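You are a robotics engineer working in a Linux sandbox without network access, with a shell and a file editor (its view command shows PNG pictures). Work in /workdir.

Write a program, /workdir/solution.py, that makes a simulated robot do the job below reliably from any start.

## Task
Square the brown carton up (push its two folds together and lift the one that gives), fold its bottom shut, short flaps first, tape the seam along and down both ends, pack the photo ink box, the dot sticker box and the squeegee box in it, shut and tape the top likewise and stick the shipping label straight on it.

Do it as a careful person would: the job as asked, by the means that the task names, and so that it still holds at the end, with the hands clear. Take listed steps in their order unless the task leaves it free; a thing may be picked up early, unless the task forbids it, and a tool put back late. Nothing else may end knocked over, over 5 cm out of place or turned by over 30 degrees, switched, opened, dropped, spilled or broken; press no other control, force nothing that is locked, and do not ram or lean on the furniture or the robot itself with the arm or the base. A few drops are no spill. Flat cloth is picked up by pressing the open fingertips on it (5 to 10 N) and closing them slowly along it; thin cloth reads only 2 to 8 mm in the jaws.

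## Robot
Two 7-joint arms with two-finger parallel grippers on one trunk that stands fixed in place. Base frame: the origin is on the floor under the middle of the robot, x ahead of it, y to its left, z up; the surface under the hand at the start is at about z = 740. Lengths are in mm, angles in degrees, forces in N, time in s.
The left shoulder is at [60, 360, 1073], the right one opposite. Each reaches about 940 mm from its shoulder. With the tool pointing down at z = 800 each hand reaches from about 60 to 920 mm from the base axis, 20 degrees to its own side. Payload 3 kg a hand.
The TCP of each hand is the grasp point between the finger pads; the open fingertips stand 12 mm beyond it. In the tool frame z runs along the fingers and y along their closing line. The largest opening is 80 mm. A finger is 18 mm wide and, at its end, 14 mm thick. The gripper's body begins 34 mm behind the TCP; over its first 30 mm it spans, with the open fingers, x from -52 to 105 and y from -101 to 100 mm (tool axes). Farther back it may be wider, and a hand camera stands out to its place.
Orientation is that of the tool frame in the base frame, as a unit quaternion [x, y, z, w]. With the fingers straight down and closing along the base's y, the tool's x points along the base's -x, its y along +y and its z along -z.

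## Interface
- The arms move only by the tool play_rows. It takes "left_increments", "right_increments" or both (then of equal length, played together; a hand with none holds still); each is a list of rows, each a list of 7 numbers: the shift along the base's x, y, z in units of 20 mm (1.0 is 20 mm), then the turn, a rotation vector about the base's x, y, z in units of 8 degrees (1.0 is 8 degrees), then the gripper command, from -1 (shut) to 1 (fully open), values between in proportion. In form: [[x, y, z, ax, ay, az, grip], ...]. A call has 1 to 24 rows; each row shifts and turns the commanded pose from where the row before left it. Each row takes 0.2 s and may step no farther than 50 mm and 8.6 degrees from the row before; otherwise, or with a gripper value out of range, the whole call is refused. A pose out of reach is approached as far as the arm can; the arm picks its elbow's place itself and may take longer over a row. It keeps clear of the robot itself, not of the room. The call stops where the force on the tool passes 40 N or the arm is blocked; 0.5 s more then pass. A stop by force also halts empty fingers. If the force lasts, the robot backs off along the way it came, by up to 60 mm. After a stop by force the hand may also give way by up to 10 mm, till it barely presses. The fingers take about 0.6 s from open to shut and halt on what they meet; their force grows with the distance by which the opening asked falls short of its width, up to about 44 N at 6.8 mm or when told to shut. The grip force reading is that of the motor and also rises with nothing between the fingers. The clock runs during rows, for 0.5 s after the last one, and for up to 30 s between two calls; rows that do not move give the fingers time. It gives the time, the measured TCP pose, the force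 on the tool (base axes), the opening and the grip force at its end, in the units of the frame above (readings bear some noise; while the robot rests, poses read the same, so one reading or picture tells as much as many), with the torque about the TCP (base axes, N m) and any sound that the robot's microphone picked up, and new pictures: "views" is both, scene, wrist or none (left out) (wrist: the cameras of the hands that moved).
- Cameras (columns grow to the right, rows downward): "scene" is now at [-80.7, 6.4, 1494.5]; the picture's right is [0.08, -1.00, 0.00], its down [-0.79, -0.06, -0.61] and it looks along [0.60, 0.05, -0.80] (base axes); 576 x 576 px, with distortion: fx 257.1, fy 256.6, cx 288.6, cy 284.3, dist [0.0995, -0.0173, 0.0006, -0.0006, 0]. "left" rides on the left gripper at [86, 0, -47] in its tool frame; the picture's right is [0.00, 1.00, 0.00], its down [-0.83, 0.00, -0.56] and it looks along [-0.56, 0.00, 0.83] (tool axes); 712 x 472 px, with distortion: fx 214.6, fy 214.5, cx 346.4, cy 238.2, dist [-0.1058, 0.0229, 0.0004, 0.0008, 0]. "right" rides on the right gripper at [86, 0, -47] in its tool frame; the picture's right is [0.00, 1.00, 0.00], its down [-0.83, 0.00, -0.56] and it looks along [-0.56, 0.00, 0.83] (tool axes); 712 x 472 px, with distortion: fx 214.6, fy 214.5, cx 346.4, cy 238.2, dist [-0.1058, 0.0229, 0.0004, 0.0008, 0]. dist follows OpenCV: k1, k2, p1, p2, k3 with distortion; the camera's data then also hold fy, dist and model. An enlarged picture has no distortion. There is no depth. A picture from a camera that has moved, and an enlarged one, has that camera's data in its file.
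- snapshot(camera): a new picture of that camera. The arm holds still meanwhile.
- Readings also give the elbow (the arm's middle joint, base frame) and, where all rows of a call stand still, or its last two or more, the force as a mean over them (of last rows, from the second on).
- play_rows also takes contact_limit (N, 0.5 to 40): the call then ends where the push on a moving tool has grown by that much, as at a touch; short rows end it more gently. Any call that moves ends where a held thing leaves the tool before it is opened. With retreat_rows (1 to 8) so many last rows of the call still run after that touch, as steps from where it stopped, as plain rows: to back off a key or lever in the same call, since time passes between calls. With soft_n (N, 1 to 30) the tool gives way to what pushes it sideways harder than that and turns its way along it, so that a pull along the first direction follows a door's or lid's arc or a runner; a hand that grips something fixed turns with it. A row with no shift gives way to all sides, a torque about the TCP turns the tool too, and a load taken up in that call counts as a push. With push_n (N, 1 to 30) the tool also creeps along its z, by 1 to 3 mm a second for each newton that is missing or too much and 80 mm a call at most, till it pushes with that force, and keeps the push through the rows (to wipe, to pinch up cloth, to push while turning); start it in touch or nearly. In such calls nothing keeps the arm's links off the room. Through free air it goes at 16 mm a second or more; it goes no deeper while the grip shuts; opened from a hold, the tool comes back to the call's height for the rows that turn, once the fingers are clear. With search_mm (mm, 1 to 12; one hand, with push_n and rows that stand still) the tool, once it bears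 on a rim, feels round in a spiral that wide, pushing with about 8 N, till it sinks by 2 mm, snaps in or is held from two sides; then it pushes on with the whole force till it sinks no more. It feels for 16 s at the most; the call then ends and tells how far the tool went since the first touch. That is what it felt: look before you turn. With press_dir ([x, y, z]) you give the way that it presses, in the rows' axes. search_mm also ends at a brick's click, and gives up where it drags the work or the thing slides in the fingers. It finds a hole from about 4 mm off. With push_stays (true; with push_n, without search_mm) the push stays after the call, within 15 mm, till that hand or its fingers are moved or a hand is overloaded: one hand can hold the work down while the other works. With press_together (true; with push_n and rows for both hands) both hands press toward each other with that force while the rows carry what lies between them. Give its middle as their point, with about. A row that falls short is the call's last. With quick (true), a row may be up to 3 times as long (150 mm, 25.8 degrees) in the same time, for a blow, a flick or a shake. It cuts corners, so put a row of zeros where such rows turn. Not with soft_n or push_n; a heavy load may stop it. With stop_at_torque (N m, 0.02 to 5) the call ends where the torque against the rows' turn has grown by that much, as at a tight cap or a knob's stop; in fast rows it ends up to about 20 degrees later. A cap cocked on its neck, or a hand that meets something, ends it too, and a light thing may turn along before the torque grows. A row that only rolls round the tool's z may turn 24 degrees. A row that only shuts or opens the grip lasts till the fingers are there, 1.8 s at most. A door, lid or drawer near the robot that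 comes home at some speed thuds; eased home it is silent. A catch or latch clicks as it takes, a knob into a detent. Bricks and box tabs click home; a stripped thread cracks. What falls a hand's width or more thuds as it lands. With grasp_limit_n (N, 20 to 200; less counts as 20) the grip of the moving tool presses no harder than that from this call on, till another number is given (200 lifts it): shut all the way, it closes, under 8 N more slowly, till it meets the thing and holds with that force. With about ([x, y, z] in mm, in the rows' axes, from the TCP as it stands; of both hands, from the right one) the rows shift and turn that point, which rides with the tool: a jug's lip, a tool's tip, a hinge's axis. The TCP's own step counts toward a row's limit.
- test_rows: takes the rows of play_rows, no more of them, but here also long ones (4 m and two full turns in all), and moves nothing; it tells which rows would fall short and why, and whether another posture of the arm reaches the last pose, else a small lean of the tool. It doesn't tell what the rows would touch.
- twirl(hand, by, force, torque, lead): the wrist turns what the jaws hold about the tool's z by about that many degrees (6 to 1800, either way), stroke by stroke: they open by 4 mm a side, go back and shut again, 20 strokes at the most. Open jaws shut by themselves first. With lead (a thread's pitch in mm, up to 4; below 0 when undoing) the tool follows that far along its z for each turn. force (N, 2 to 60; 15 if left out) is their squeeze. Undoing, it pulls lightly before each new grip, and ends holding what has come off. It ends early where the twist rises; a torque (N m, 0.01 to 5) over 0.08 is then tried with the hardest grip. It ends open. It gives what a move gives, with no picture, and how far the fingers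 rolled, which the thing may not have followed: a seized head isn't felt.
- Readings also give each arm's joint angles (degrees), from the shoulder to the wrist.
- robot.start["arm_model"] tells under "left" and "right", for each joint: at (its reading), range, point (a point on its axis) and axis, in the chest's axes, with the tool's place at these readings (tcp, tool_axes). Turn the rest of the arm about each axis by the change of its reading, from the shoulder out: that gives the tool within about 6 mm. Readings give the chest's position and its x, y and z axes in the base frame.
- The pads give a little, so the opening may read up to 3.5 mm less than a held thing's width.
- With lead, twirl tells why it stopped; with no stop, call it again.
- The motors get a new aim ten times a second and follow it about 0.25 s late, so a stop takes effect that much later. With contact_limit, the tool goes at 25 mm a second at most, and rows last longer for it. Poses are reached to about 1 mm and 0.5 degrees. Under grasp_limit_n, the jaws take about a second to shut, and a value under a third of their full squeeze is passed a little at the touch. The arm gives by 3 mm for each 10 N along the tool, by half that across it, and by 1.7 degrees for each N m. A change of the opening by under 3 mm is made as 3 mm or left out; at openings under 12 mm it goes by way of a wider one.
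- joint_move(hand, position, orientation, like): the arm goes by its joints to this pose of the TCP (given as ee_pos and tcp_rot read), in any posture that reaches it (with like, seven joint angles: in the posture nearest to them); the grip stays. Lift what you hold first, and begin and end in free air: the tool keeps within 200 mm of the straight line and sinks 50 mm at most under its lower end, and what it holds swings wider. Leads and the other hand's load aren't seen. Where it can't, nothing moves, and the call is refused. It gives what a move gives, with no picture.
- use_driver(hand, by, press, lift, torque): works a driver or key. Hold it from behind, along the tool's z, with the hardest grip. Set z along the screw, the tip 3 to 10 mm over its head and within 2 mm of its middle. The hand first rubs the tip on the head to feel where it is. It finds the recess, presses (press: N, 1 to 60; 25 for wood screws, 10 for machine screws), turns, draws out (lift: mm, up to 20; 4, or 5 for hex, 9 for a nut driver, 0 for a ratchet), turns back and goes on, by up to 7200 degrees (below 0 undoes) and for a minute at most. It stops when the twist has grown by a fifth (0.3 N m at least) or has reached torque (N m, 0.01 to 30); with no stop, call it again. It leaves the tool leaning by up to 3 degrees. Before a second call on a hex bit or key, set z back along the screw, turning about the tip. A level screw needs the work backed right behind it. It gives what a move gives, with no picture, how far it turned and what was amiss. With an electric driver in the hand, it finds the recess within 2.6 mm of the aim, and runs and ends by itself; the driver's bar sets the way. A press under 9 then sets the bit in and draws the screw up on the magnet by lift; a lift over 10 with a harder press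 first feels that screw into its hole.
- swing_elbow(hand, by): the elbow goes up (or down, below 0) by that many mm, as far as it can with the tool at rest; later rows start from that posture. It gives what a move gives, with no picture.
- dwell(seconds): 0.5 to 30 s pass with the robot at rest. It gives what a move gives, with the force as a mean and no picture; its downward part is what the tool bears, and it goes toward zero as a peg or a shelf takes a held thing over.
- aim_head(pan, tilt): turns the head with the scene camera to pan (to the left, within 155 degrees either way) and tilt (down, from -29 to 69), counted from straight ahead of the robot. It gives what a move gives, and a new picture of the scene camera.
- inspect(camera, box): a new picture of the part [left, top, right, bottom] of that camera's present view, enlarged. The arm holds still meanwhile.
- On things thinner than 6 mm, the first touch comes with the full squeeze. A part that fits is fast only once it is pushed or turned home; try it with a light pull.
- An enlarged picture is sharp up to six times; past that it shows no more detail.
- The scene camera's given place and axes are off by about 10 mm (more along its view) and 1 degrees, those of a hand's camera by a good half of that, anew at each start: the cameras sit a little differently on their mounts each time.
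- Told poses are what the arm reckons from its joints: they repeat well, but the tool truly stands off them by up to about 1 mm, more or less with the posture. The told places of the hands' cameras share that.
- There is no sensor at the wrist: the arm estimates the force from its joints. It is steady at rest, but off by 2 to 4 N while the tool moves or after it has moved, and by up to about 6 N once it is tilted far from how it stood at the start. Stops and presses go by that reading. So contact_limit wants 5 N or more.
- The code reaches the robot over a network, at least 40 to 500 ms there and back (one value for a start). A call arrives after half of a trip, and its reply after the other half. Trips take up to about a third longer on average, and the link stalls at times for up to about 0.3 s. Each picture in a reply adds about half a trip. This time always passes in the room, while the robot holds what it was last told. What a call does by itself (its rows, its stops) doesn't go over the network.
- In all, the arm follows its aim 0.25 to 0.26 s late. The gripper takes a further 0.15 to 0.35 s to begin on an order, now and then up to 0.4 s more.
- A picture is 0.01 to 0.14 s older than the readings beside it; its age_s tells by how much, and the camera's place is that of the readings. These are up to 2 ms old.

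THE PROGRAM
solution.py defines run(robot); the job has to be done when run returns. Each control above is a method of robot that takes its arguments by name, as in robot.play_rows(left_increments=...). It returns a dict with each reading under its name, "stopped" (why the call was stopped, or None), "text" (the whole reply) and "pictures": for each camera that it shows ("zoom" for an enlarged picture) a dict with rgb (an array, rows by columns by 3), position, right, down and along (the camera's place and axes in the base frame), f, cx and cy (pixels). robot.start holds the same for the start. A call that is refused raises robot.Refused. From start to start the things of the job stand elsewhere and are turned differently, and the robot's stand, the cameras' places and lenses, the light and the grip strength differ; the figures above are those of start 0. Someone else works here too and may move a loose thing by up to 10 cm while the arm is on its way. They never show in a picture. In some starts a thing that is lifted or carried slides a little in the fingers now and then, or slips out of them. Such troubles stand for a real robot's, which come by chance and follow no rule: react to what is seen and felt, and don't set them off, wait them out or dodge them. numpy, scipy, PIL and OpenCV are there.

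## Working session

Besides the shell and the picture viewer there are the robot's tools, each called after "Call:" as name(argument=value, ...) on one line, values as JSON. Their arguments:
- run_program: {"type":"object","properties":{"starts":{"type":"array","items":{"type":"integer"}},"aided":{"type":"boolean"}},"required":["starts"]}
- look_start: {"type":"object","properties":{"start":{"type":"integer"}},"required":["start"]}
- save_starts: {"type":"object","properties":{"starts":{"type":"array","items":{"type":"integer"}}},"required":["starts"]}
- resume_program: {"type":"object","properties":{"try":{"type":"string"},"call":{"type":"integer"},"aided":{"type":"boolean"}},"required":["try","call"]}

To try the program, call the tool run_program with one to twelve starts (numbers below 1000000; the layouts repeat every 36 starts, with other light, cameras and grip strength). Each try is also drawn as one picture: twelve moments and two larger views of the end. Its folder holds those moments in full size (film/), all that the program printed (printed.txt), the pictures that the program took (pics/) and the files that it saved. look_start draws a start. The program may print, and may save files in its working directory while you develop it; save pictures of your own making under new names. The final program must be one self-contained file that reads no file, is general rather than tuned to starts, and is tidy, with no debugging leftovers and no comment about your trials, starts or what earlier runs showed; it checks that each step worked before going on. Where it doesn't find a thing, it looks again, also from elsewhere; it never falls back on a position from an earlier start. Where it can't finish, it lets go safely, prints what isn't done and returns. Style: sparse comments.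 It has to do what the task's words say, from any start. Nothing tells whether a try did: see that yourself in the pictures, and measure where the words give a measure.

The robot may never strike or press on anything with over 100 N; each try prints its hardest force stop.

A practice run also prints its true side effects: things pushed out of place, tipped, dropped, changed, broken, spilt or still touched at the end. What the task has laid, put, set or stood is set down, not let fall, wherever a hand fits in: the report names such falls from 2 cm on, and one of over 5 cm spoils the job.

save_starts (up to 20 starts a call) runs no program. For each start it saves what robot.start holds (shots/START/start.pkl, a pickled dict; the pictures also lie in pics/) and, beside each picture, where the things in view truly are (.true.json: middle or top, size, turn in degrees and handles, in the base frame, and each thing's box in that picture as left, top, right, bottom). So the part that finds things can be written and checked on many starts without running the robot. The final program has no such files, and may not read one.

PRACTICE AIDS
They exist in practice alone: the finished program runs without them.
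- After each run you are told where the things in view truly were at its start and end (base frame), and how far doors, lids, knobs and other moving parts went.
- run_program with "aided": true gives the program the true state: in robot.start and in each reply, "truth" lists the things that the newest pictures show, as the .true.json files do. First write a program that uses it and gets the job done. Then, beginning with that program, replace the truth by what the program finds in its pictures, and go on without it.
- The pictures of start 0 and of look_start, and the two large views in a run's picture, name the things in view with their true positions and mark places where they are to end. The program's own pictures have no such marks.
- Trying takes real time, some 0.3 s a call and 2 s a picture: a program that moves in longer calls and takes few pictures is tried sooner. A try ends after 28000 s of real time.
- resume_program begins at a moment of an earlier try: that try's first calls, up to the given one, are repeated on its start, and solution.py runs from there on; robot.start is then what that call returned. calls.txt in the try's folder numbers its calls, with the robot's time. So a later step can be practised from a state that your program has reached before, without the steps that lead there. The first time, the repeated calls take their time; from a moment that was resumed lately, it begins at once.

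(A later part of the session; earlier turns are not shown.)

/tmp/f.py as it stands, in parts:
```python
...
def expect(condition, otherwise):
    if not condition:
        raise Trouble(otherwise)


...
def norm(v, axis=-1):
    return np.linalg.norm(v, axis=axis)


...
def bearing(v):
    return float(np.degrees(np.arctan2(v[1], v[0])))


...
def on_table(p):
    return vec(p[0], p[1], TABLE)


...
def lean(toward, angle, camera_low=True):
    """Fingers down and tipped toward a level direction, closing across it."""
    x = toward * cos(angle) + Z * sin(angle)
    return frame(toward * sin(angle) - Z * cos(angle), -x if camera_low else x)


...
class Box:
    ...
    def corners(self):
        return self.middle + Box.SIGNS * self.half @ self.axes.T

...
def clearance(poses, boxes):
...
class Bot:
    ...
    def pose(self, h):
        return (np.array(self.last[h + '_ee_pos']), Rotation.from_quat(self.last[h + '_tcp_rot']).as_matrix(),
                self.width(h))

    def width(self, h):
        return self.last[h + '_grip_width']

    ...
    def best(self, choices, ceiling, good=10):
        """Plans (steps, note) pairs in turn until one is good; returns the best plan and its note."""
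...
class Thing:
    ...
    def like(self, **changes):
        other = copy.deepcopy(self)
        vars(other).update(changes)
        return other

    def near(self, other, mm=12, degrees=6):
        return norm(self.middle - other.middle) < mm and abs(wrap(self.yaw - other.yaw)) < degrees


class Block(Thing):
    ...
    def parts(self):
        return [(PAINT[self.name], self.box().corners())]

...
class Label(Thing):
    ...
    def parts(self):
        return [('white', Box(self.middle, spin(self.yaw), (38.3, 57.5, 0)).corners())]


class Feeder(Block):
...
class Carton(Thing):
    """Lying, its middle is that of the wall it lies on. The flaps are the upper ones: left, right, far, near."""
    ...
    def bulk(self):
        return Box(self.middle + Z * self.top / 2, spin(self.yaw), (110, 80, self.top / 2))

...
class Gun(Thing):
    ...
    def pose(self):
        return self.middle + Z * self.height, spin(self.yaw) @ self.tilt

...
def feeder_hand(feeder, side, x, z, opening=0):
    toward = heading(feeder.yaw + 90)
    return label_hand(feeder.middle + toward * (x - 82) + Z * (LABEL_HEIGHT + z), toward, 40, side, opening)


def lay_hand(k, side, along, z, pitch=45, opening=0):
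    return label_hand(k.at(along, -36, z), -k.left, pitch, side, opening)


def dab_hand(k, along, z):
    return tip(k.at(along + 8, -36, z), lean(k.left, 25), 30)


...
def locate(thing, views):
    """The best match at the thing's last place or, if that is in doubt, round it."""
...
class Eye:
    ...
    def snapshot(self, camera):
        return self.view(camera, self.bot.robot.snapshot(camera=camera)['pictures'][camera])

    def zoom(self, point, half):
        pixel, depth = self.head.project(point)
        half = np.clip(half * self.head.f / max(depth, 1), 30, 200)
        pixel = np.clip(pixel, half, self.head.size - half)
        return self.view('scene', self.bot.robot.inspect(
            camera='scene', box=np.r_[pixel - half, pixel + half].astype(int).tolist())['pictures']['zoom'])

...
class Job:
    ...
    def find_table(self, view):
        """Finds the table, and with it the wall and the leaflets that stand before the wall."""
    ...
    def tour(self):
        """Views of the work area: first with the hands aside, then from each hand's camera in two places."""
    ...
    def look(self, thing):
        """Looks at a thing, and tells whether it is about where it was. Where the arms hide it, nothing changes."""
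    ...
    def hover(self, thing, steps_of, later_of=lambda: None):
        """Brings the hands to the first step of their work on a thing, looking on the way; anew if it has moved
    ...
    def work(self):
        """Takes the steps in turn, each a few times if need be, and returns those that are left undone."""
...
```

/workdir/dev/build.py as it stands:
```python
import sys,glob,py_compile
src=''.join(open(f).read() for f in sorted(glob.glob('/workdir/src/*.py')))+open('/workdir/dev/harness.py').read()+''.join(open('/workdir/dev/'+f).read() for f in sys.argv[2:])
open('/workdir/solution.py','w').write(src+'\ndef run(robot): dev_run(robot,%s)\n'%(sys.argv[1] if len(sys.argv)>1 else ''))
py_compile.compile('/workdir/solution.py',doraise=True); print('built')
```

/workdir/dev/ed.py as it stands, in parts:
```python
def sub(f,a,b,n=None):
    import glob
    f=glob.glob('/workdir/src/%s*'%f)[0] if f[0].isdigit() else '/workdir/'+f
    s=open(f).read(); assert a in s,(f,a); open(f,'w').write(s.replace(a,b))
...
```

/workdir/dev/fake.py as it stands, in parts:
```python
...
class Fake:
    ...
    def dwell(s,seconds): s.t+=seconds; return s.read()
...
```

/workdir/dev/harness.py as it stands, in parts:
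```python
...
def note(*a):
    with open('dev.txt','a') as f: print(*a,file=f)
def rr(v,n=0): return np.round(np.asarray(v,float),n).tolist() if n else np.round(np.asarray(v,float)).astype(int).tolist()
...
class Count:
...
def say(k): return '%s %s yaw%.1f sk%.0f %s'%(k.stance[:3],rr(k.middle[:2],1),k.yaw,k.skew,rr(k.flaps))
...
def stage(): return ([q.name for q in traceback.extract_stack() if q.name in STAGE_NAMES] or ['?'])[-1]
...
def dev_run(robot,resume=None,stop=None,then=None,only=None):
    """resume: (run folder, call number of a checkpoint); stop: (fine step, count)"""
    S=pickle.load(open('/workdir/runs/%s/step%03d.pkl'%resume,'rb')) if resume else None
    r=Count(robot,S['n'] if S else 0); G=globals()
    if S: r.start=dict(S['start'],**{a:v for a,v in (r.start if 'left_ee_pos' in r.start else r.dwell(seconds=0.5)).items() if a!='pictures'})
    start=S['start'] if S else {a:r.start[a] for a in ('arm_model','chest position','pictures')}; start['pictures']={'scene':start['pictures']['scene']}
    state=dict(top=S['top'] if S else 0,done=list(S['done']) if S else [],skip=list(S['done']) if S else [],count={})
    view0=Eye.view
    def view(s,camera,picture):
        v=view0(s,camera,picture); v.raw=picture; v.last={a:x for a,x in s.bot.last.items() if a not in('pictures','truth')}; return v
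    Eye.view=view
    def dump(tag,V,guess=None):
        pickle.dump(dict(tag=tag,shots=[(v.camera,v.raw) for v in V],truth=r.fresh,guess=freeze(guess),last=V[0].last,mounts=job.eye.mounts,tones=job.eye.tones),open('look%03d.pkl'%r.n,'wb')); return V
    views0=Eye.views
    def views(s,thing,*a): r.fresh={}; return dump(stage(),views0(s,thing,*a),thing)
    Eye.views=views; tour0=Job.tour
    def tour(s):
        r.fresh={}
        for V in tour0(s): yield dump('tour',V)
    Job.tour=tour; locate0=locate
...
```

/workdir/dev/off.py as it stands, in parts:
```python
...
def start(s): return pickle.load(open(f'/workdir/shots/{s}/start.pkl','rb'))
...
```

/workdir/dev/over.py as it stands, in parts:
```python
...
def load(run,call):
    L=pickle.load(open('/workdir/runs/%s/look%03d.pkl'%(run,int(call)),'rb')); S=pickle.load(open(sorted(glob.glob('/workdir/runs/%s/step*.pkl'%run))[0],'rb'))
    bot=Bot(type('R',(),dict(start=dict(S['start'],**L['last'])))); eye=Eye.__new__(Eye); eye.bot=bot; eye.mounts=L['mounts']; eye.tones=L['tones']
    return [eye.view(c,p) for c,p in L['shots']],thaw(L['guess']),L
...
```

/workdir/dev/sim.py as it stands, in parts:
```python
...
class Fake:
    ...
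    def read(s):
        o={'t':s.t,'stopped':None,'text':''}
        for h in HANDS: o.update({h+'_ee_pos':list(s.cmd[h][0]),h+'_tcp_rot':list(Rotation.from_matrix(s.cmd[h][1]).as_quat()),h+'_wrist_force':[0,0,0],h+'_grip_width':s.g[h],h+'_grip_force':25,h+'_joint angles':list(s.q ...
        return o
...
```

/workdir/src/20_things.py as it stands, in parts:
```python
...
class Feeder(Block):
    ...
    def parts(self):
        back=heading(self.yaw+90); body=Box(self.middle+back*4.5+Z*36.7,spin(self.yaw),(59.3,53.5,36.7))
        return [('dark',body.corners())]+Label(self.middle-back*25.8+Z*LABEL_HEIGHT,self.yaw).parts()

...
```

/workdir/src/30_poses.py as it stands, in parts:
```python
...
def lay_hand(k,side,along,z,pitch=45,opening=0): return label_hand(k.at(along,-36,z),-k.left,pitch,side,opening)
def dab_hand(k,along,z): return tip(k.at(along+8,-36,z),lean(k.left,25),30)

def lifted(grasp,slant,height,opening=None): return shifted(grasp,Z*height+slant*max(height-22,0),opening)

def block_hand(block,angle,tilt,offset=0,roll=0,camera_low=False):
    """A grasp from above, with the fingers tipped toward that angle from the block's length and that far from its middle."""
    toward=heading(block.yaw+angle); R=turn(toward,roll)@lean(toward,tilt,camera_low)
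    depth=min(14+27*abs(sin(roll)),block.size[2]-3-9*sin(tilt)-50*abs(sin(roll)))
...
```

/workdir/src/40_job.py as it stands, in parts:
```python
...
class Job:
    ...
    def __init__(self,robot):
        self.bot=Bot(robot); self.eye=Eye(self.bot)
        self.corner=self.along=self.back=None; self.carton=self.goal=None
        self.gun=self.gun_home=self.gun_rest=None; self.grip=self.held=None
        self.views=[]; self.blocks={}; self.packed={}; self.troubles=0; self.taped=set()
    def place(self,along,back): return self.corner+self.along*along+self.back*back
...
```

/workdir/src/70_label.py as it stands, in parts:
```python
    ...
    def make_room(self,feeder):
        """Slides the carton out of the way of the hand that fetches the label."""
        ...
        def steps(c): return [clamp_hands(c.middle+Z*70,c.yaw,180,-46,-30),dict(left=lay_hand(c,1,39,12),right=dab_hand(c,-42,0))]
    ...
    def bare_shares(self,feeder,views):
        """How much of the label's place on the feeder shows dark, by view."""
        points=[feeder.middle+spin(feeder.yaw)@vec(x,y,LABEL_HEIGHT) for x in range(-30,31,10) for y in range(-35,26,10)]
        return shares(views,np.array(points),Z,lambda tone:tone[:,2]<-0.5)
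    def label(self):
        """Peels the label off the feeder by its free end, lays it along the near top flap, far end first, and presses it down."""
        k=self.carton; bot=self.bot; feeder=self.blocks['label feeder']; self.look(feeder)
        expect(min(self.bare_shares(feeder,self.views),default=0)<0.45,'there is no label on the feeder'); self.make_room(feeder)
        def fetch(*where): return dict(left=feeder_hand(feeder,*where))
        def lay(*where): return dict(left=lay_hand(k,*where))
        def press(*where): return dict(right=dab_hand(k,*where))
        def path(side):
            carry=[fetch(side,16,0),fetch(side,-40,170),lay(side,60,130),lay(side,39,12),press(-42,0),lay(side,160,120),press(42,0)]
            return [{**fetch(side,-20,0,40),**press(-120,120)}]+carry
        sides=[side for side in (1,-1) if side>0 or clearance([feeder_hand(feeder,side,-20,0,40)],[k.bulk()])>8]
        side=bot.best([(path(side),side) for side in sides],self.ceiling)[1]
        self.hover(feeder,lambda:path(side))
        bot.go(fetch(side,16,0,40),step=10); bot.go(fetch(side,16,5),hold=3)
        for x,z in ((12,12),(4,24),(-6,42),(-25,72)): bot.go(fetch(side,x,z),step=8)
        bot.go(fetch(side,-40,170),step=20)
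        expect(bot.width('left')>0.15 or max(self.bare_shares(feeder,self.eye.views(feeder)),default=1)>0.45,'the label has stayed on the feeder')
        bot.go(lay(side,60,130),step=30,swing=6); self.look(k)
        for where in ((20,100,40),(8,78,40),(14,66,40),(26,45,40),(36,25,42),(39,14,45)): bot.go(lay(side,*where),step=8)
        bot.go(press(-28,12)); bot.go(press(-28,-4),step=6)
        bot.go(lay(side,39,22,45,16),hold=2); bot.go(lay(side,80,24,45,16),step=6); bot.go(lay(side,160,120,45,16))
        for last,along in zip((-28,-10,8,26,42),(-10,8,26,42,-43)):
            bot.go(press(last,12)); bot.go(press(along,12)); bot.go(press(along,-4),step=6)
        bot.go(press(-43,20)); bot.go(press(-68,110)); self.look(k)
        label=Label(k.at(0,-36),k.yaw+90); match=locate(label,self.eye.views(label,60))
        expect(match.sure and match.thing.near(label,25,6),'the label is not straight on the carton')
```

```bash
cd /workdir && grep -n -A6 "^def tip" src/*.py; cat > dev/x_cold.py <<'EOF'

def cold(robot,start_no,n,f):
    """Resume without a checkpoint: f(job) runs on a fresh Job."""
    S=pickle.load(open('/workdir/shots/%d/start.pkl'%start_no,'rb'))
    r=Count(robot,n); r.start=dict(S,**{a:v for a,v in (r.start if 'left_ee_pos' in r.start else r.dwell(seconds=0.5)).items() if a!='pictures'})
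    job=Job(r); r.bot=job.bot; job.find_table(job.eye.head); f(job,r)
def film(job,r,tag=''):
    k=job.carton; r.fresh={}; v=job.eye.zoom(k.at(0,-36),120); w=job.eye.snapshot('left'); x=job.eye.snapshot('right'); t=r.fresh.get('shipping label')
    cv2.imwrite('lab%03d.png'%r.n,np.hstack([cv2.resize(v.raw['rgb'],(472,472)),w.raw['rgb'][:,120:592],x.raw['rgb'][:,120:592]])[...,::-1])
    if t: d=vec(*t['centre'])-k.at(0,-36); note('   LABEL',r.n,tag,rr((d@k.left,d@k.far,d[2]),1),t['tilt'],t['foot_top_z'])
def lay409(job,r):
    bot=job.bot; p,R,_=bot.pose('left'); yaw=bearing(R[:,2]); k=job.carton=Carton(vec(0,0,0),yaw,'upright',90,(90,)*4)
    k.middle=on_table(k.middle+vec(512.8,-186.5,0)-lay_hand(k,1,39,14,45)[0]); side=1 if R[:,0]@k.far>0 else -1; note(say(k),side)
    bot.aim['left']=p,R,0; bot.aim['right']=bot.aim['right'][:2]+(30,); film(job,r)
    for where in ((20,100,40),(8,78,40),(14,66,40),(26,45,40),(36,25,42),(39,14,45)): bot.go(dict(left=lay_hand(k,side,*where)),step=8); film(job,r,where)
    for where in ((-60,45),(-45,28),(-28,12)): bot.go(dict(right=dab_hand(k,*where))); film(job,r,where)
EOF
python3 dev/build.py "" x_cold.py && echo "def run(robot): cold(robot,409,496,lay409)" >> solution.py
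```

```text
src/00_base.py:48:def tip(point,R,opening=0):
src/00_base.py-49-    """The pose whose lowest fingertip corner is level with the point."""
src/00_base.py-50-    return point-12*R[:,2]+Z*(9*abs(R[2,0])+(opening/2+14)*abs(R[2,1])),R,opening
src/00_base.py-51-
src/00_base.py-52-def shifted(pose,by,opening=None): return pose[0]+by,pose[1],pose[2] if opening is None else opening
src/00_base.py-53-
src/00_base.py-54-def ease(n):
built
```

Call:
resume_program(try="085_start409", call=496, aided=true)

```text
start 409: the program crashed; ended at 739 s after 3 calls; force stops 0; side effects: order label is still touched; picture: runs/088_start409/film.png
truly, at the start (base frame, mm): brown carton middle [574.0, -197.0, 742.0], turned -32.0 degrees; photo ink box middle [353.0, -72.0, 761.0], turned -25.0 degrees; brown carton inside top [550.0, -235.0, 818.0], turned -32.0 degrees; dot sticker box middle [478.0, 19.0, 759.0], turned 85.0 degrees; squeegee box middle [673.0, -3.0, 752.0], turned -132.0 degrees; shipping label middle [556.0, 93.0, 815.0], turned -32.0 degrees; label feeder middle [570.0, 115.0, 777.0], turned -32.0 degrees; brown carton left bottom flap middle [503.0, -253.0, 748.0], turned to 0.0 degrees (shut 90.0, open 0.0); brown carton front bottom flap middle [527.0, -272.0, 742.0], turned to 0.0 degrees (shut 90.0, open 0.0); brown carton left top flap middle [593.0, -109.0, 748.0], turned to 0.0 degrees (shut 90.0, open 0.0); brown carton back bottom flap middle [654.0, -351.0, 751.0], turned to 0.0 degrees (shut 90.0, open 0.0); brown carton front top flap middle [621.0, -121.0, 742.0], turned to 0.0 degrees (shut 90.0, open 0.0); brown carton left wall middle [548.0, -181.0, 748.0], turned to 2.0 degrees (shut 90.0, open 0.0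); brown carton back wall middle [701.0, -276.0, 751.0], turned to 178.0 degrees (shut 90.0, open 0.0); brown carton back top flap middle [748.0, -200.0, 751.0], turned to 0.0 degrees (shut 90.0, open 0.0)
truly, at the end (base frame, mm): brown carton middle [636.0, -182.0, 792.0], turned -66.0 degrees; shipping label middle [517.0, -197.0, 939.0], turned -156.0 degrees; brown carton left top flap middle [540.0, -153.0, 839.0], turned to 90.0 degrees (shut 90.0, open 0.0); brown carton right top flap middle [593.0, -280.0, 839.0], turned to 90.0 degrees (shut 90.0, open 0.0); brown carton back top flap middle [533.0, -235.0, 843.0], turned to 90.2 degrees (shut 90.0, open 0.0); brown carton front top flap middle [601.0, -197.0, 843.0], turned to 90.3 degrees (shut 90.0, open 0.0); brown carton right wall middle [610.0, -314.0, 792.0], turned to 87.4 degrees (shut 90.0, open 0.0); brown carton left wall middle [523.0, -118.0, 792.0], turned to 87.4 degrees (shut 90.0, open 0.0); brown carton back wall middle [498.0, -250.0, 792.0], turned to 92.6 degrees (shut 90.0, open 0.0); brown carton back bottom flap middle [533.0, -235.0, 742.0], turned to 90.0 degrees (shut 90.0, open 0.0); label feeder middle [570.0, 115.0, 777.0], turned -32.0 degrees; red tape gun middle [882.0, -405.0, 769.0], turned 49.0 degrees
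truly, parts that move: brown carton left bottom flap turns from 90 (shut) to 0 (open) degrees: 0 at the start, -3 to 122.1 on the way, 89.7 at the end; brown carton front bottom flap turns from 90 (shut) to 0 (open) degrees: 0 at the start, -3.4 to 90.3 on the way, 90 at the end; brown carton left top flap turns from 90 (shut) to 0 (open) degrees: 0 at the start, -121 to 128.8 on the way, 90 at the end; brown carton back bottom flap turns from 90 (shut) to 0 (open) degrees: 0 at the start, -1.9 to 90.3 on the way, 90 at the end; brown carton front top flap turns from 90 (shut) to 0 (open) degrees: 0 at the start, -121.3 to 90.3 on the way, 90.3 at the end; brown carton left wall turns from 90 (shut) to 0 (open) degrees: 2 at the start, 2 to 133.3 on the way, 87.4 at the end; brown carton back wall turns from 90 (shut) to 0 (open) degrees: 178 at the start, 46.7 to 178 on the way, 92.6 at the end; brown carton back top flap turns from 90 (shut) to 0 (open) degrees: 0 at the start, -115.9 to 90.3 on the way, 90.2 at the end
Traceback (most recent call last):
  File "solution.py", line 1621, in run
    def run(robot): cold(robot,409,496,lay409)
                    ~~~~^^^^^^^^^^^^^^^^^^^^^^
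  File "solution.py", line 1608, in cold
    job=Job(r); r.bot=job.bot; job.find_table(job.eye.head); f(job,r)
                                                             ~^^^^^^^
  File "solution.py", line 1616, in lay409
    bot.aim['left']=p,R,0; bot.aim['right']=bot.aim['right'][:2]+(30,); film(job,r)
                                                                        ~~~~^^^^^^^
  File "solution.py", line 1611, in film
    cv2.imwrite('lab%03d.png'%r.n,np.hstack([cv2.resize(v.raw['rgb'],(472,472)),w.raw['rgb'][:,120:592],x.raw['rgb'][:,120:592]])[...,::-1])
                                                        ^^^^^
AttributeError: 'View' object has no attribute 'raw'
```

```bash
cd /workdir && python3 - <<'EOF'
s=open('dev/x_cold.py').read()
s=s.replace("    job=Job(r); r.bot","""    view0=Eye.view
    def view(s,camera,picture):
        v=view0(s,camera,picture); v.raw=picture; return v
    Eye.view=view
    job=Job(r); r.bot""")
open('dev/x_cold.py','w').write(s)
EOF
python3 dev/build.py "" x_cold.py && echo "def run(robot): cold(robot,409,496,lay409)" >> solution.py
```

```text
built
```

Call:
resume_program(try="085_start409", call=496, aided=true)

```text
start 409: the program ran to its end; ended at 757 s after 39 calls; force stops 0; side effects: order label is still touched; picture: runs/089_start409/film.png
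truly, at the start (base frame, mm): brown carton middle [574.0, -197.0, 742.0], turned -32.0 degrees; photo ink box middle [353.0, -72.0, 761.0], turned -25.0 degrees; brown carton inside top [550.0, -235.0, 818.0], turned -32.0 degrees; dot sticker box middle [478.0, 19.0, 759.0], turned 85.0 degrees; squeegee box middle [673.0, -3.0, 752.0], turned -132.0 degrees; shipping label middle [556.0, 93.0, 815.0], turned -32.0 degrees; label feeder middle [570.0, 115.0, 777.0], turned -32.0 degrees; brown carton left bottom flap middle [503.0, -253.0, 748.0], turned to 0.0 degrees (shut 90.0, open 0.0); brown carton front bottom flap middle [527.0, -272.0, 742.0], turned to 0.0 degrees (shut 90.0, open 0.0); brown carton left top flap middle [593.0, -109.0, 748.0], turned to 0.0 degrees (shut 90.0, open 0.0); brown carton back bottom flap middle [654.0, -351.0, 751.0], turned to 0.0 degrees (shut 90.0, open 0.0); brown carton front top flap middle [621.0, -121.0, 742.0], turned to 0.0 degrees (shut 90.0, open 0.0); brown carton left wall middle [548.0, -181.0, 748.0], turned to 2.0 degrees (shut 90.0, open 0.0); brown carton back wall middle [701.0, -276.0, 751.0], turned to 178.0 degrees (shut 90.0, open 0.0); brown carton back top flap middle [748.0, -200.0, 751.0], turned to 0.0 degrees (shut 90.0, open 0.0)
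truly, at the end (base frame, mm): brown carton middle [634.0, -181.0, 793.0], turned -67.0 degrees; shipping label middle [532.0, -235.0, 858.0], turned -156.0 degrees; brown carton back top flap middle [530.0, -233.0, 843.0], turned to 90.1 degrees (shut 90.0, open 0.0); brown carton left top flap middle [539.0, -151.0, 839.0], turned to 89.9 degrees (shut 90.0, open 0.0); brown carton right top flap middle [590.0, -278.0, 839.0], turned to 89.9 degrees (shut 90.0, open 0.0); brown carton front top flap middle [599.0, -196.0, 843.0], turned to 90.2 degrees (shut 90.0, open 0.0); brown carton back wall middle [495.0, -248.0, 792.0], turned to 92.6 degrees (shut 90.0, open 0.0); brown carton left wall middle [522.0, -116.0, 792.0], turned to 87.4 degrees (shut 90.0, open 0.0); brown carton right wall middle [607.0, -313.0, 792.0], turned to 87.4 degrees (shut 90.0, open 0.0); brown carton back bottom flap middle [530.0, -233.0, 742.0], turned to 89.9 degrees (shut 90.0, open 0.0); label feeder middle [570.0, 115.0, 777.0], turned -32.0 degrees; red tape gun middle [882.0, -405.0, 769.0], turned 49.0 degrees
truly, parts that move: brown carton left bottom flap turns from 90 (shut) to 0 (open) degrees: 0 at the start, 0 to 0 on the way, 0 at the end; brown carton front bottom flap turns from 90 (shut) to 0 (open) degrees: 0 at the start, 0 to 0 on the way, 0 at the end; brown carton left top flap turns from 90 (shut) to 0 (open) degrees: 0 at the start, 0 to 90 on the way, 89.9 at the end; brown carton back bottom flap turns from 90 (shut) to 0 (open) degrees: 0 at the start, 0 to 90 on the way, 89.9 at the end; brown carton front top flap turns from 90 (shut) to 0 (open) degrees: 0 at the start, 0 to 90.3 on the way, 90.2 at the end; brown carton left wall turns from 90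 (shut) to 0 (open) degrees: 2 at the start, 2 to 87.4 on the way, 87.4 at the end; brown carton back wall turns from 90 (shut) to 0 (open) degrees: 178 at the start, 92.6 to 178 on the way, 92.6 at the end; brown carton back top flap turns from 90 (shut) to 0 (open) degrees: 0 at the start, 0 to 90.2 on the way, 90.1 at the end
```

```bash
cd /workdir && cut -c1-170 runs/089_start409/dev.txt; python3 - <<'EOF'
import glob,cv2,numpy as np
f=sorted(glob.glob('/workdir/runs/089_start409/lab*.png'))
T=[cv2.resize(cv2.imread(x)[:,:944],None,fx=0.75,fy=0.75,interpolation=cv2.INTER_AREA) for x in f[2:]]
cv2.imwrite('/workdir/pics/m.png',np.vstack([np.hstack(T[i:i+2]) for i in range(0,8,2)]))
EOF
```

```text
upr [564.8, -215.6] yaw-66.4 sk90 [90, 90, 90, 90] 1
   LABEL 499  [36.2, -0.3, 94.2] 55 [894.0, 984.0]
500 play t741 l[520, -204, 953] e[-0.2, -0.7, 0.1] F[-1, 1, 1] M[-0.03, -0.01, 0.27] w0.2 q[-10, 62, 65, 103, -104, 17, -44]  
   LABEL 503 (20, 100, 40) [-8.2, -1.2, 66.2] 51 [868.0, 953.0]
504 play t743 l[526, -214, 931] e[0.7, -0.1, 0.2] F[0, -1, 0] M[0.08, 0.13, 0.22] w0.2 q[-8, 66, 64, 100, -106, 17, -44]  
   LABEL 507 (8, 78, 40) [-19.8, 0.3, 44.2] 52 [846.0, 932.0]
508 play t745 l[523, -209, 919] e[0.1, -0.4, 0.5] F[-1, 0, 1] M[0.16, -0.01, 0.12] w0.2 q[-8, 66, 63, 100, -110, 17, -41]  
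   LABEL 511 (14, 66, 40) [-19.4, -0.6, 37.2] 42 [845.0, 920.0]
512 play t747 l[518, -199, 897] e[0.2, -0.8, -0.2] F[0, 0, 1] M[0.12, 0.02, 0.22] w0.2 q[-9, 68, 62, 101, -115, 16, -37]  
   LABEL 515 (26, 45, 40) [-14.9, -0.8, 27.2] 28 [845.0, 899.0]
516 play t750 l[514, -190, 878] e[0.6, -0.9, 0.3] F[2, 0, 1] M[0.26, 0.07, 0.08] w0.2 q[-9, 68, 61, 102, -116, 16, -36]  
   LABEL 519 (36, 25, 42) [-7.3, -0.8, 17.2] 12 [845.0, 879.0]
520 play t751 l[513, -188, 871] e[-0.0, -1.3, 3.8] F[2, -3, 8] M[-0.1, 0.25, 0.18] w0.4 q[-8, 67, 60, 102, -110, 17, -41]  
   LABEL 523 (39, 14, 45) [-4.6, -1.8, 13.2] 0 [845.0, 872.0]
524 play t753 r[554, -283, 904] e[-0.1, -0.3, -0.2] F[1, 1, 0] M[-0.18, -0.11, -0.05] w30.4 q[-65, 30, 68, 131, -6, 47, -107]  
   LABEL 527 (-60, 45) [-4.6, -1.8, 13.2] 0 [845.0, 872.0]
528 play t755 r[548, -268, 888] e[-0.3, 0.2, 0.3] F[0, 0, 0] M[-0.05, -0.11, -0.12] w30.4 q[-62, 31, 66, 132, -7, 44, -105]  
   LABEL 531 (-45, 28) [-4.6, -1.8, 13.2] 0 [845.0, 872.0]
532 play t757 r[542, -254, 872] e[-0.1, -0.5, 0.3] F[0, 2, 0] M[-0.21, -0.07, 0.06] w30.4 q[-59, 32, 64, 134, -8, 40, -104]  
   LABEL 535 (-28, 12) [-4.6, -1.8, 13.2] 0 [845.0, 872.0]
```

View /workdir/pics/m.png

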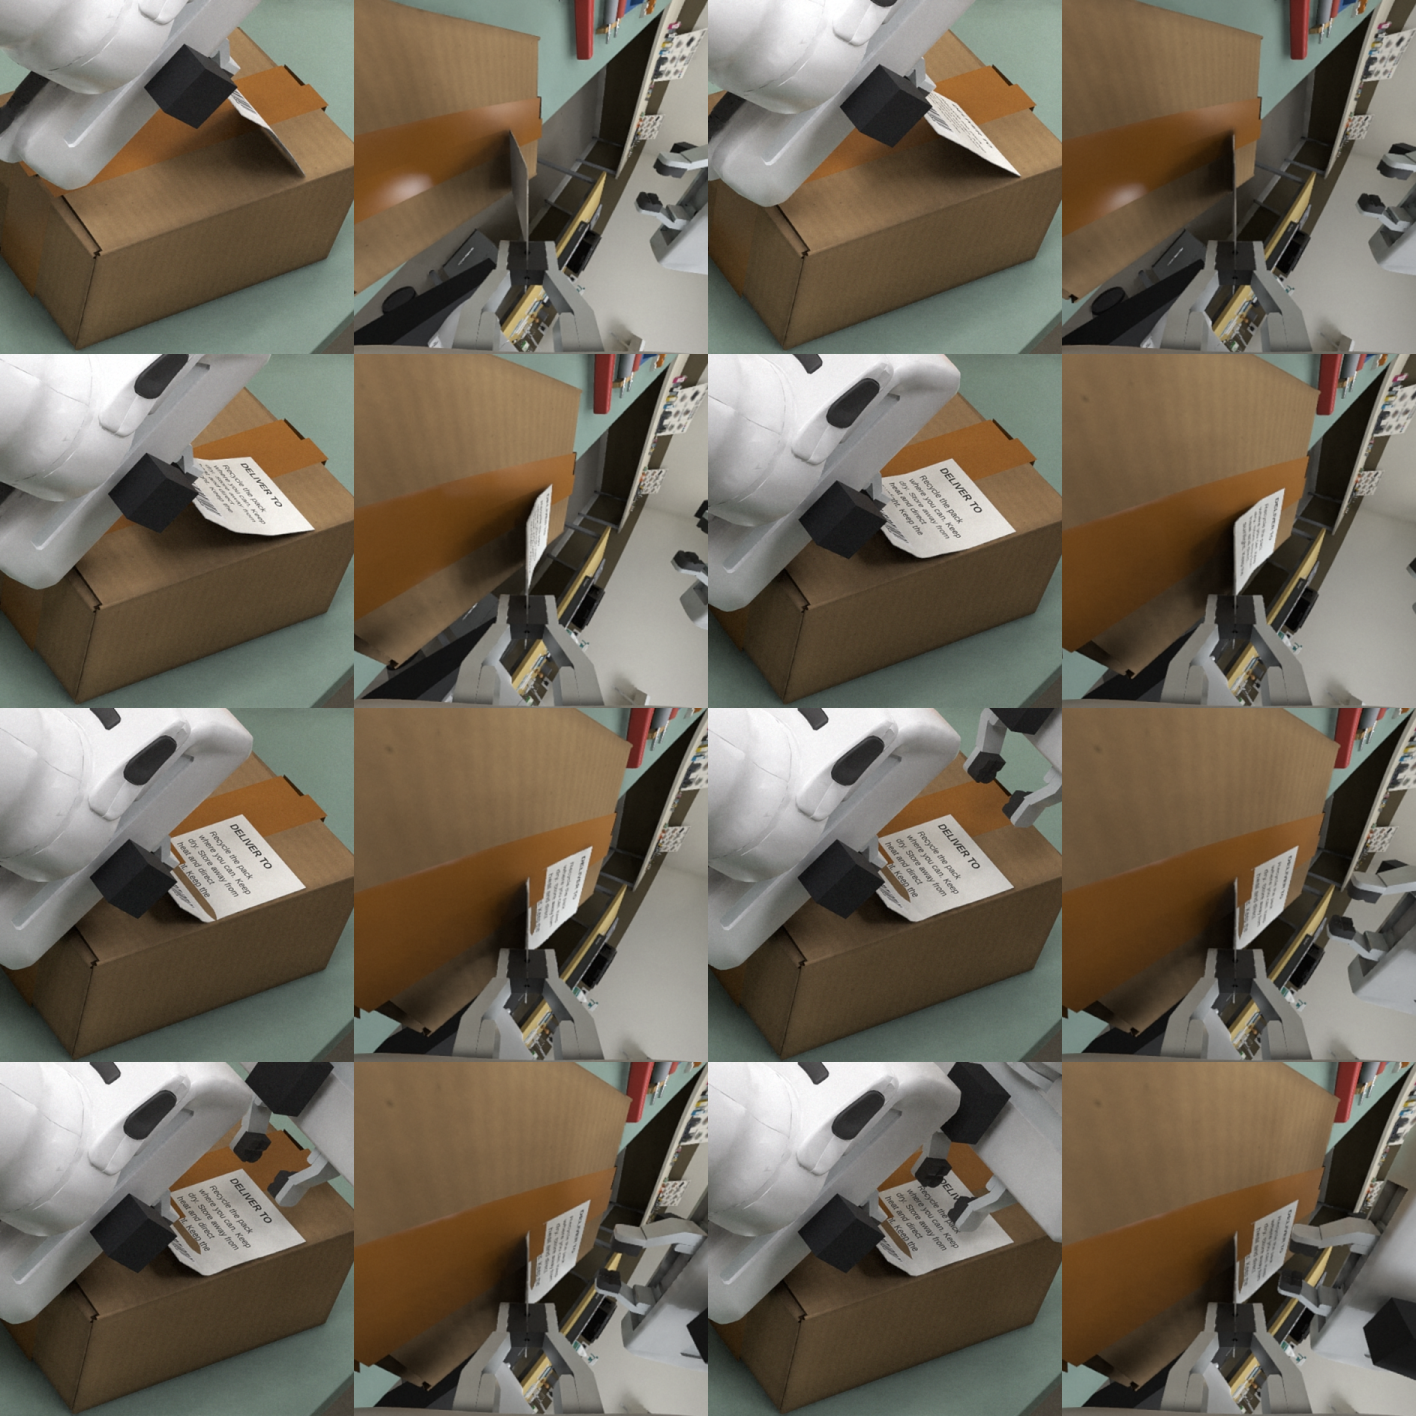

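```bash
cd /workdir && grep -n -A16 "^def shares" src/35_sight.py; grep -n "white" src/*.py | cut -c1-220; grep -n -A14 "    def approach" src/10_arm.py; grep -n -A10 "    def ready" src/10_arm.py; grep -n -A12 "def return_gun" src/*.py; sed -n 1,31p src/20_things.py; grep -n -A12 "    def views" src/35_sight.py; grep -n "^ASIDE" src/*.py; grep -n -A8 "def check_tape" src/*.py
```

```text
196:def shares(views,points,normal,test):
197-    """For each view that sees most of these points of a surface, the share of them whose tone passes the test."""
198-    for view in views:
199-        pixels,depths=view.project(points); seen=(view.at(view.open,pixels)[:,0]>0.99)&(depths>50)
200-        if seen.mean()>0.6 and unit(view.position-points.mean(0))@normal>0.25: yield test(view.at(view.tones,pixels)[seen,0]).mean()
201-
202-def area_within(view,colour,corners):
203-    """Square mm of a colour that show within an outline."""
204-    return (view.colour(colour)*view.cover(view.hulls([(colour,corners)]))).sum()*(view.project(corners.mean(0))[1]/view.f)**2
205-
206-class Eye:
207-    """Takes pictures, and knows each camera's colour cast and how it sits on its mount."""
208-    def __init__(self,bot):
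209-        self.bot=bot; self.mounts={camera:np.zeros(6) for camera in MOUNT_SPREAD}; self.tones={}
210-        self.head=self.view('scene',bot.last['pictures']['scene'])
211-    def view(self,camera,picture):
212-        bot=self.bot
src/20_things.py:36:    def parts(self): return [('white',Box(self.middle,spin(self.yaw),(38.3,57.5,0)).corners())]
src/35_sight.py:7:             purple=((0.24,0.3),(0.55,0.8),0.12,(-2,0.5)),white=((0.1,0.08),(0.16,0.03),0.07,(0.1,2)),
src/35_sight.py:33:        self.tones[(self.rgb.max(2)>250)&(self.rgb.min(2)>200),:2]=COLOURS['white'][0]
src/35_sight.py:89:            if colour in PAINT.values(): own=np.maximum(own,0.6*self.at(self.colour('white'),line))
src/35_sight.py:90:            if colour in ('white','red'): beyond=self.at(self.open,line)-own
233:    def approach(self,steps,ceiling,later=None):
234-        """Takes the hands to above the first step; if that is a tight fit, by way of their places aside."""
235-        plan=self.plan(steps,ceiling,later); empty={h:ASIDE[h] for h in steps[0] if self.aim[h][2]>0}
236-        if plan.score<min(6,plan.elbow_room) and empty:
237-            detour=self.plan([empty],ceiling)
238-            if detour.score>plan.score: self.enter(detour); plan=self.plan(steps,ceiling,later)
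239-        self.enter(plan)
240-    def ready(self,steps,ceiling): self.approach(steps,ceiling); self.go(steps[0])
240:    def ready(self,steps,ceiling): self.approach(steps,ceiling); self.go(steps[0])
src/50_tape.py:94:    def return_gun(self):
src/50_tape.py-95-        gun,home=self.gun,self.gun_home; self.look(gun)
src/50_tape.py-96-        if gun.near(home,15,8): return
src/50_tape.py-97-        goals=(home.like(middle=home.middle+(gun.middle-home.middle)*x) for x in np.linspace(0,1,11))
src/50_tape.py-98-        self.move_gun(next((goal for goal in goals if self.gun_holds(gun,goal)),home))
src/50_tape.py-99-        expect(gun.near(home,45,25),'the tape gun is not back in its place')

# --- Things ---
CARD=3.5
ITEMS={'photo ink box':(105,42,42),'dot sticker box':(58,56,38),'squeegee box':(90,54,24)}
SIZES={**ITEMS,'label feeder':(120,118,75)}
PAINT=dict(zip(ITEMS,('teal','purple','orange')))
LABEL_HEIGHT=75

class Thing:
    """A camera sees a thing as convex parts, each a colour and its corners. SPREAD is how unsure each of its numbers is."""
    SPREAD=vec(30,30,10)
    PERIOD=360
    def vary(self,by): self.middle,self.yaw=self.middle+vec(by[0],by[1],0),self.yaw+by[2]
    def like(self,**changes):
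        other=copy.deepcopy(self); vars(other).update(changes)
        return other
    def near(self,other,mm=12,degrees=6): return norm(self.middle-other.middle)<mm and abs(wrap(self.yaw-other.yaw))<degrees

class Block(Thing):
    """A box that stands on the table, or on something of the given height."""
    PERIOD=180
    def __init__(self,name,middle,yaw,base=0): self.name,self.middle,self.yaw,self.base,self.size=name,on_table(middle),yaw,base,vec(*SIZES[name])
    def box(self): return Box(self.middle+Z*(self.base+self.size[2]/2),spin(self.yaw),self.size/2)
    def boxes(self): return [self.box()]
    def faces(self):
        """The box as it may have come to rest."""
        sizes=sorted(self.size,reverse=True)
        return [self]+[self.like(size=vec(*sizes[:i],*sizes[i+1:],sizes[i])) for i in range(3) if abs(sizes[i]-self.size[2])>4]
    def parts(self): return [(PAINT[self.name],self.box().corners())]
    def outline(self): return self.box().surface()

220:    def views(self,thing,margin=110):
221-        corners=np.vstack([c for _,c in thing.parts()]); low,high=corners.min(0),corners.max(0)
222-        return [self.zoom((low+high)/2,norm(high-low)/2+margin)]+[self.snapshot(h) for h in HANDS]
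223-    def calibrate(self,cartons,views):
224-        """Fits the mounts on the flat carton, from the best of these guesses at its place."""
225-        results=[]
226-        for carton in cartons:
227-            for mount in self.mounts.values(): mount[:]=0
228-            results.append((fit([carton],views,(40,30,20,10,5),self.mounts),copy.deepcopy(self.mounts)))
229-        match,mounts=max(results,key=lambda result:result[0].value)
230-        for camera,mount in mounts.items(): self.mounts[camera][:]=mount
231-        return match
src/30_poses.py:11:ASIDE=dict(left=(vec(420,390,1160),lean(heading(10),15),80),right=(vec(480,-520,1060),lean(heading(25),10),80))
src/50_tape.py:83:    def check_tape(self):
src/50_tape.py-84-        """Looks for tape on three stretches of the seam and on both end walls."""
src/50_tape.py-85-        k=self.carton
src/50_tape.py-86-        self.bot.ready([both(lambda h:camera_hand(k.at(108*SIDE[h],0,-30),-k.left*SIDE[h],50,230))],self.ceiling)
src/50_tape.py-87-        self.look(k)
src/50_tape.py-88-        stretches=[([k.at(along,across) for along in range(first,first+61,10) for across in (-10,10)],Z) for first in (-98,-30,38)]
src/50_tape.py-89-        stretches+=[([k.at(108.5*end,across,-down) for down in range(8,45,6) for across in (-10,10)],k.left*end) for end in (-1,1)]
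src/50_tape.py-90-        self.taped.remove(k.stance)
src/50_tape.py-91-        for points,normal in stretches:
```

```bash
cd /workdir && cat dev/ed.py && python3 - <<'EOF'
import sys; sys.path.insert(0,'dev')
from ed import *
s=open('src/70_label.py').read()
i=s.index('    def label(self):')
s=s[:i]+'''    def peel(self):
        """Peels the label off the feeder by its free end and brings it over the carton."""
        k=self.carton; bot=self.bot; feeder=self.blocks['label feeder']; self.look(feeder)
        expect(min(self.bare_shares(feeder,self.views),default=0)<0.45,'there is no label on the feeder'); self.make_room(feeder)
        def fetch(*where): return dict(left=feeder_hand(feeder,*where))
        def path(side):
            first,*rest=label_steps(k,side)
            return [{**first,**fetch(side,-20,0,40)},fetch(side,16,0),fetch(side,-40,170),first]+rest
        sides=[side for side in (1,-1) if side>0 or clearance([feeder_hand(feeder,side,-20,0,40)],[k.bulk()])>8]
        side=self.label_side=bot.best([(path(side),side) for side in sides],self.ceiling)[1]
        self.hover(feeder,lambda:path(side))
        bot.go(fetch(side,16,0,40),step=10); bot.go(fetch(side,16,5),hold=3)
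        for x,z in ((12,12),(4,24),(-6,42),(-25,72)): bot.go(fetch(side,x,z),step=8)
        bot.go(fetch(side,-40,170),step=20)
        expect(bot.width('left')>0.15 or max(self.bare_shares(feeder,self.eye.views(feeder)),default=1)>0.45,'the label has stayed on the feeder')
        feeder.loaded=False; bot.go(label_steps(k,side)[0],step=30,swing=6)
    def label(self):
        """Lays the label along the near top flap, far end first, pins it while the fingers let go, and presses it down."""
        k=self.carton; bot=self.bot
        def lay(*where): return dict(left=lay_hand(k,self.label_side,*where))
        def press(*where): return dict(right=dab_hand(k,*where))
        if self.blocks['label feeder'].loaded: self.peel(); self.look(k)
        else: self.hover(k,lambda:label_steps(k,self.label_side))
        for where in ((20,100,40),(8,78,40),(14,66,40),(26,45,40),(36,25,42)): bot.go(lay(*where),step=8)
        bot.go(press(-34,30)); bot.go(press(-28,-4),step=6)
        bot.go(lay(38,27,43,16),hold=2); bot.go(lay(80,24,45,16),step=6); bot.go(lay(160,120,45,16))
        for last,along in zip((-28,-10,8,26,42),(-10,8,26,42,-43)):
            bot.go(press(last,12)); bot.go(press(along,12)); bot.go(press(along,-4),step=6)
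        bot.go(press(-43,20)); bot.go(press(-68,110)); self.look(k)
        label=Label(k.at(0,-36),k.yaw+90); match=locate(label,self.eye.views(label,60))
        expect(match.sure and match.thing.near(label,25,6),'the label is not straight on the carton')
'''
open('src/70_label.py','w').write(s)
sub('30',"def dab_hand(k,along,z): return tip(k.at(along+8,-36,z),lean(k.left,25),30)\n","""def dab_hand(k,along,z): return tip(k.at(along+8,-36,z),lean(k.left,25),30)

def label_steps(k,side):
    def lay(*where): return dict(left=lay_hand(k,side,*where))
    def press(*where): return dict(right=dab_hand(k,*where))
    return [{**lay(60,130),**press(-120,120)},lay(39,12),press(-42,0),lay(160,120),press(42,0)]
""")
sub('20',"""    PERIOD=360
    def faces(self): return [self]""","""    PERIOD=360
    loaded=True
    def faces(self): return [self]""")
sub('20',"return [('dark',body.corners())]+Label(self.middle-back*25.8+Z*LABEL_HEIGHT,self.yaw).parts()","return [('dark',body.corners())]+Label(self.middle-back*25.8+Z*LABEL_HEIGHT,self.yaw).parts()*self.loaded")
sub('40',"self.grip=self.held=None\n        self.views","self.grip=self.held=self.label_side=None\n        self.views")
EOF
cat >> dev/x_cold.py <<'EOF'
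def redo409(job,r):
    bot=job.bot; p,R,_=bot.pose('left'); yaw=bearing(R[:,2]); k=job.carton=Carton(vec(0,0,0),yaw,'upright',90,(90,)*4)
    k.middle=on_table(k.middle+vec(512.8,-186.5,0)-lay_hand(k,1,39,14,45)[0]); job.label_side=1
    bot.aim['left']=p,R,0; bot.aim['right']=bot.aim['right'][:2]+(30,)
    for where in ((39,22,45,16),(80,24,45,16),(160,120,45,16)): bot.go(dict(left=lay_hand(k,1,*where)),step=6 if where[0]<100 else 45)
    bot.go(dict(right=dab_hand(k,-68,110))); film(job,r)
    f=job.blocks['label feeder']=Feeder('label feeder',vec(570,115,0),-32); f.loaded=False; job.gun=Gun(vec(882,-405,0),49)
    job.gun.middle=job.gun.middle-(job.gun.parts()[0][1].mean(0)*0)
    views=sum(job.tour(),[]); t=r.fresh['red tape gun']; job.gun=Gun(vec(*t['handles'][0]),t['yaw']); job.gun_home=job.gun.like(); job.gun_rest=job.gun.like()
    fit([k,f,job.gun],views,(30,20,10,5,3,3),job.eye.mounts); note(say(k),f.middle,f.yaw,job.eye.mounts)
    locate0=locate
    def located(thing,V):
        m=locate0(thing,V); note('   look',r.n,thing.name,rr(m.thing.middle,1),m.thing.yaw,m.agree,m.belied,m.sure); return m
    globals()['locate']=located
    go0=bot.go
    def go(poses,**o):
        x=go0(poses,**o)
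        if stage()=='label' and 'left' in poses and norm(bot.aim['left'][0]-k.at(0,-36))<130: film(job,r)
        return x
    bot.go=go
    job.troubles=1; steps=job.steps()[-2:]; job.steps=lambda:steps; print(job.work()); film(job,r)
EOF
python3 dev/build.py "" x_cold.py && echo "def run(robot): cold(robot,409,504,redo409)" >> solution.py
```

```text
def sub(f,a,b,n=None):
    import glob
    f=glob.glob('/workdir/src/%s*'%f)[0] if f[0].isdigit() else '/workdir/'+f
    s=open(f).read(); assert a in s,(f,a); open(f,'w').write(s.replace(a,b))
def between(f,a,b,new):
    import glob
    f=glob.glob('/workdir/src/%s*'%f)[0] if f[0].isdigit() else '/workdir/'+f
    s=open(f).read(); i=s.index(a); j=s.index(b,i+1) if b else len(s); open(f,'w').write(s[:i]+new+s[j:])
built
```

Call:
resume_program(try="085_start409", call=504, aided=true)

```text
start 409: the program ran to its end; ended at 1067 s after 312 calls; force stops 0; side effects: none; picture: runs/090_start409/film.png
truly, at the start (base frame, mm): brown carton middle [574.0, -197.0, 742.0], turned -32.0 degrees; photo ink box middle [353.0, -72.0, 761.0], turned -25.0 degrees; brown carton inside top [550.0, -235.0, 818.0], turned -32.0 degrees; dot sticker box middle [478.0, 19.0, 759.0], turned 85.0 degrees; squeegee box middle [673.0, -3.0, 752.0], turned -132.0 degrees; shipping label middle [556.0, 93.0, 815.0], turned -32.0 degrees; label feeder middle [570.0, 115.0, 777.0], turned -32.0 degrees; brown carton left bottom flap middle [503.0, -253.0, 748.0], turned to 0.0 degrees (shut 90.0, open 0.0); brown carton front bottom flap middle [527.0, -272.0, 742.0], turned to 0.0 degrees (shut 90.0, open 0.0); brown carton left top flap middle [593.0, -109.0, 748.0], turned to 0.0 degrees (shut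 90.0, open 0.0); brown carton back bottom flap middle [654.0, -351.0, 751.0], turned to 0.0 degrees (shut 90.0, open 0.0); brown carton front top flap middle [621.0, -121.0, 742.0], turned to 0.0 degrees (shut 90.0, open 0.0); brown carton left wall middle [548.0, -181.0, 748.0], turned to 2.0 degrees (shut 90.0, open 0.0); brown carton back wall middle [701.0, -276.0, 751.0], turned to 178.0 degrees (shut 90.0, open 0.0); brown carton back top flap middle [748.0, -200.0, 751.0], turned to 0.0 degrees (shut 90.0, open 0.0)
truly, at the end (base frame, mm): brown carton middle [635.0, -179.0, 792.0], turned -66.0 degrees; shipping label middle [493.0, -56.0, 740.0], turned 14.0 degrees; brown carton right top flap middle [592.0, -277.0, 839.0], turned to 89.8 degrees (shut 90.0, open 0.0); brown carton back top flap middle [532.0, -231.0, 843.0], turned to 90.2 degrees (shut 90.0, open 0.0); brown carton front top flap middle [600.0, -195.0, 843.0], turned to 90.1 degrees (shut 90.0, open 0.0); brown carton left top flap middle [540.0, -149.0, 839.0], turned to 89.8 degrees (shut 90.0, open 0.0); brown carton right wall middle [609.0, -311.0, 792.0], turned to 87.4 degrees (shut 90.0, open 0.0); brown carton back wall middle [497.0, -247.0, 792.0], turned to 92.6 degrees (shut 90.0, open 0.0); brown carton left wall middle [523.0, -115.0, 792.0], turned to 87.4 degrees (shut 90.0, open 0.0); brown carton back bottom flap middle [532.0, -231.0, 742.0], turned to 90.0 degrees (shut 90.0, open 0.0); label feeder middle [570.0, 115.0, 777.0], turned -32.0 degrees; red tape gun middle [882.0, -405.0, 769.0], turned 49.0 degrees
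truly, parts that move: brown carton left bottom flap turns from 90 (shut) to 0 (open) degrees: 0 at the start, 0 to 0 on the way, 0 at the end; brown carton front bottom flap turns from 90 (shut) to 0 (open) degrees: 0 at the start, 0 to 0 on the way, 0 at the end; brown carton left top flap turns from 90 (shut) to 0 (open) degrees: 0 at the start, 0 to 90 on the way, 89.8 at the end; brown carton back bottom flap turns from 90 (shut) to 0 (open) degrees: 0 at the start, 0 to 90 on the way, 90 at the end; brown carton front top flap turns from 90 (shut) to 0 (open) degrees: 0 at the start, 0 to 90.3 on the way, 90.1 at the end; brown carton left wall turns from 90 (shut) to 0 (open) degrees: 2 at the start, 2 to 87.4 on the way, 87.4 at the end; brown carton back wall turns from 90 (shut) to 0 (open) degrees: 178 at the start, 92.6 to 178 on the way, 92.6 at the end; brown carton back top flap turns from 90 (shut) to 0 (open) degrees: 0 at the start, 0 to 90.3 on the way, 90.2 at the end
Trying to stick the label on: the label is not straight on the carton
Trying to stick the label on: the label is not straight on the carton
Trying to stick the label on: the label is not straight on the carton
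Trying to stick the label on: the label is not straight on the carton
['stick the label on', 'put the tape gun back']
```

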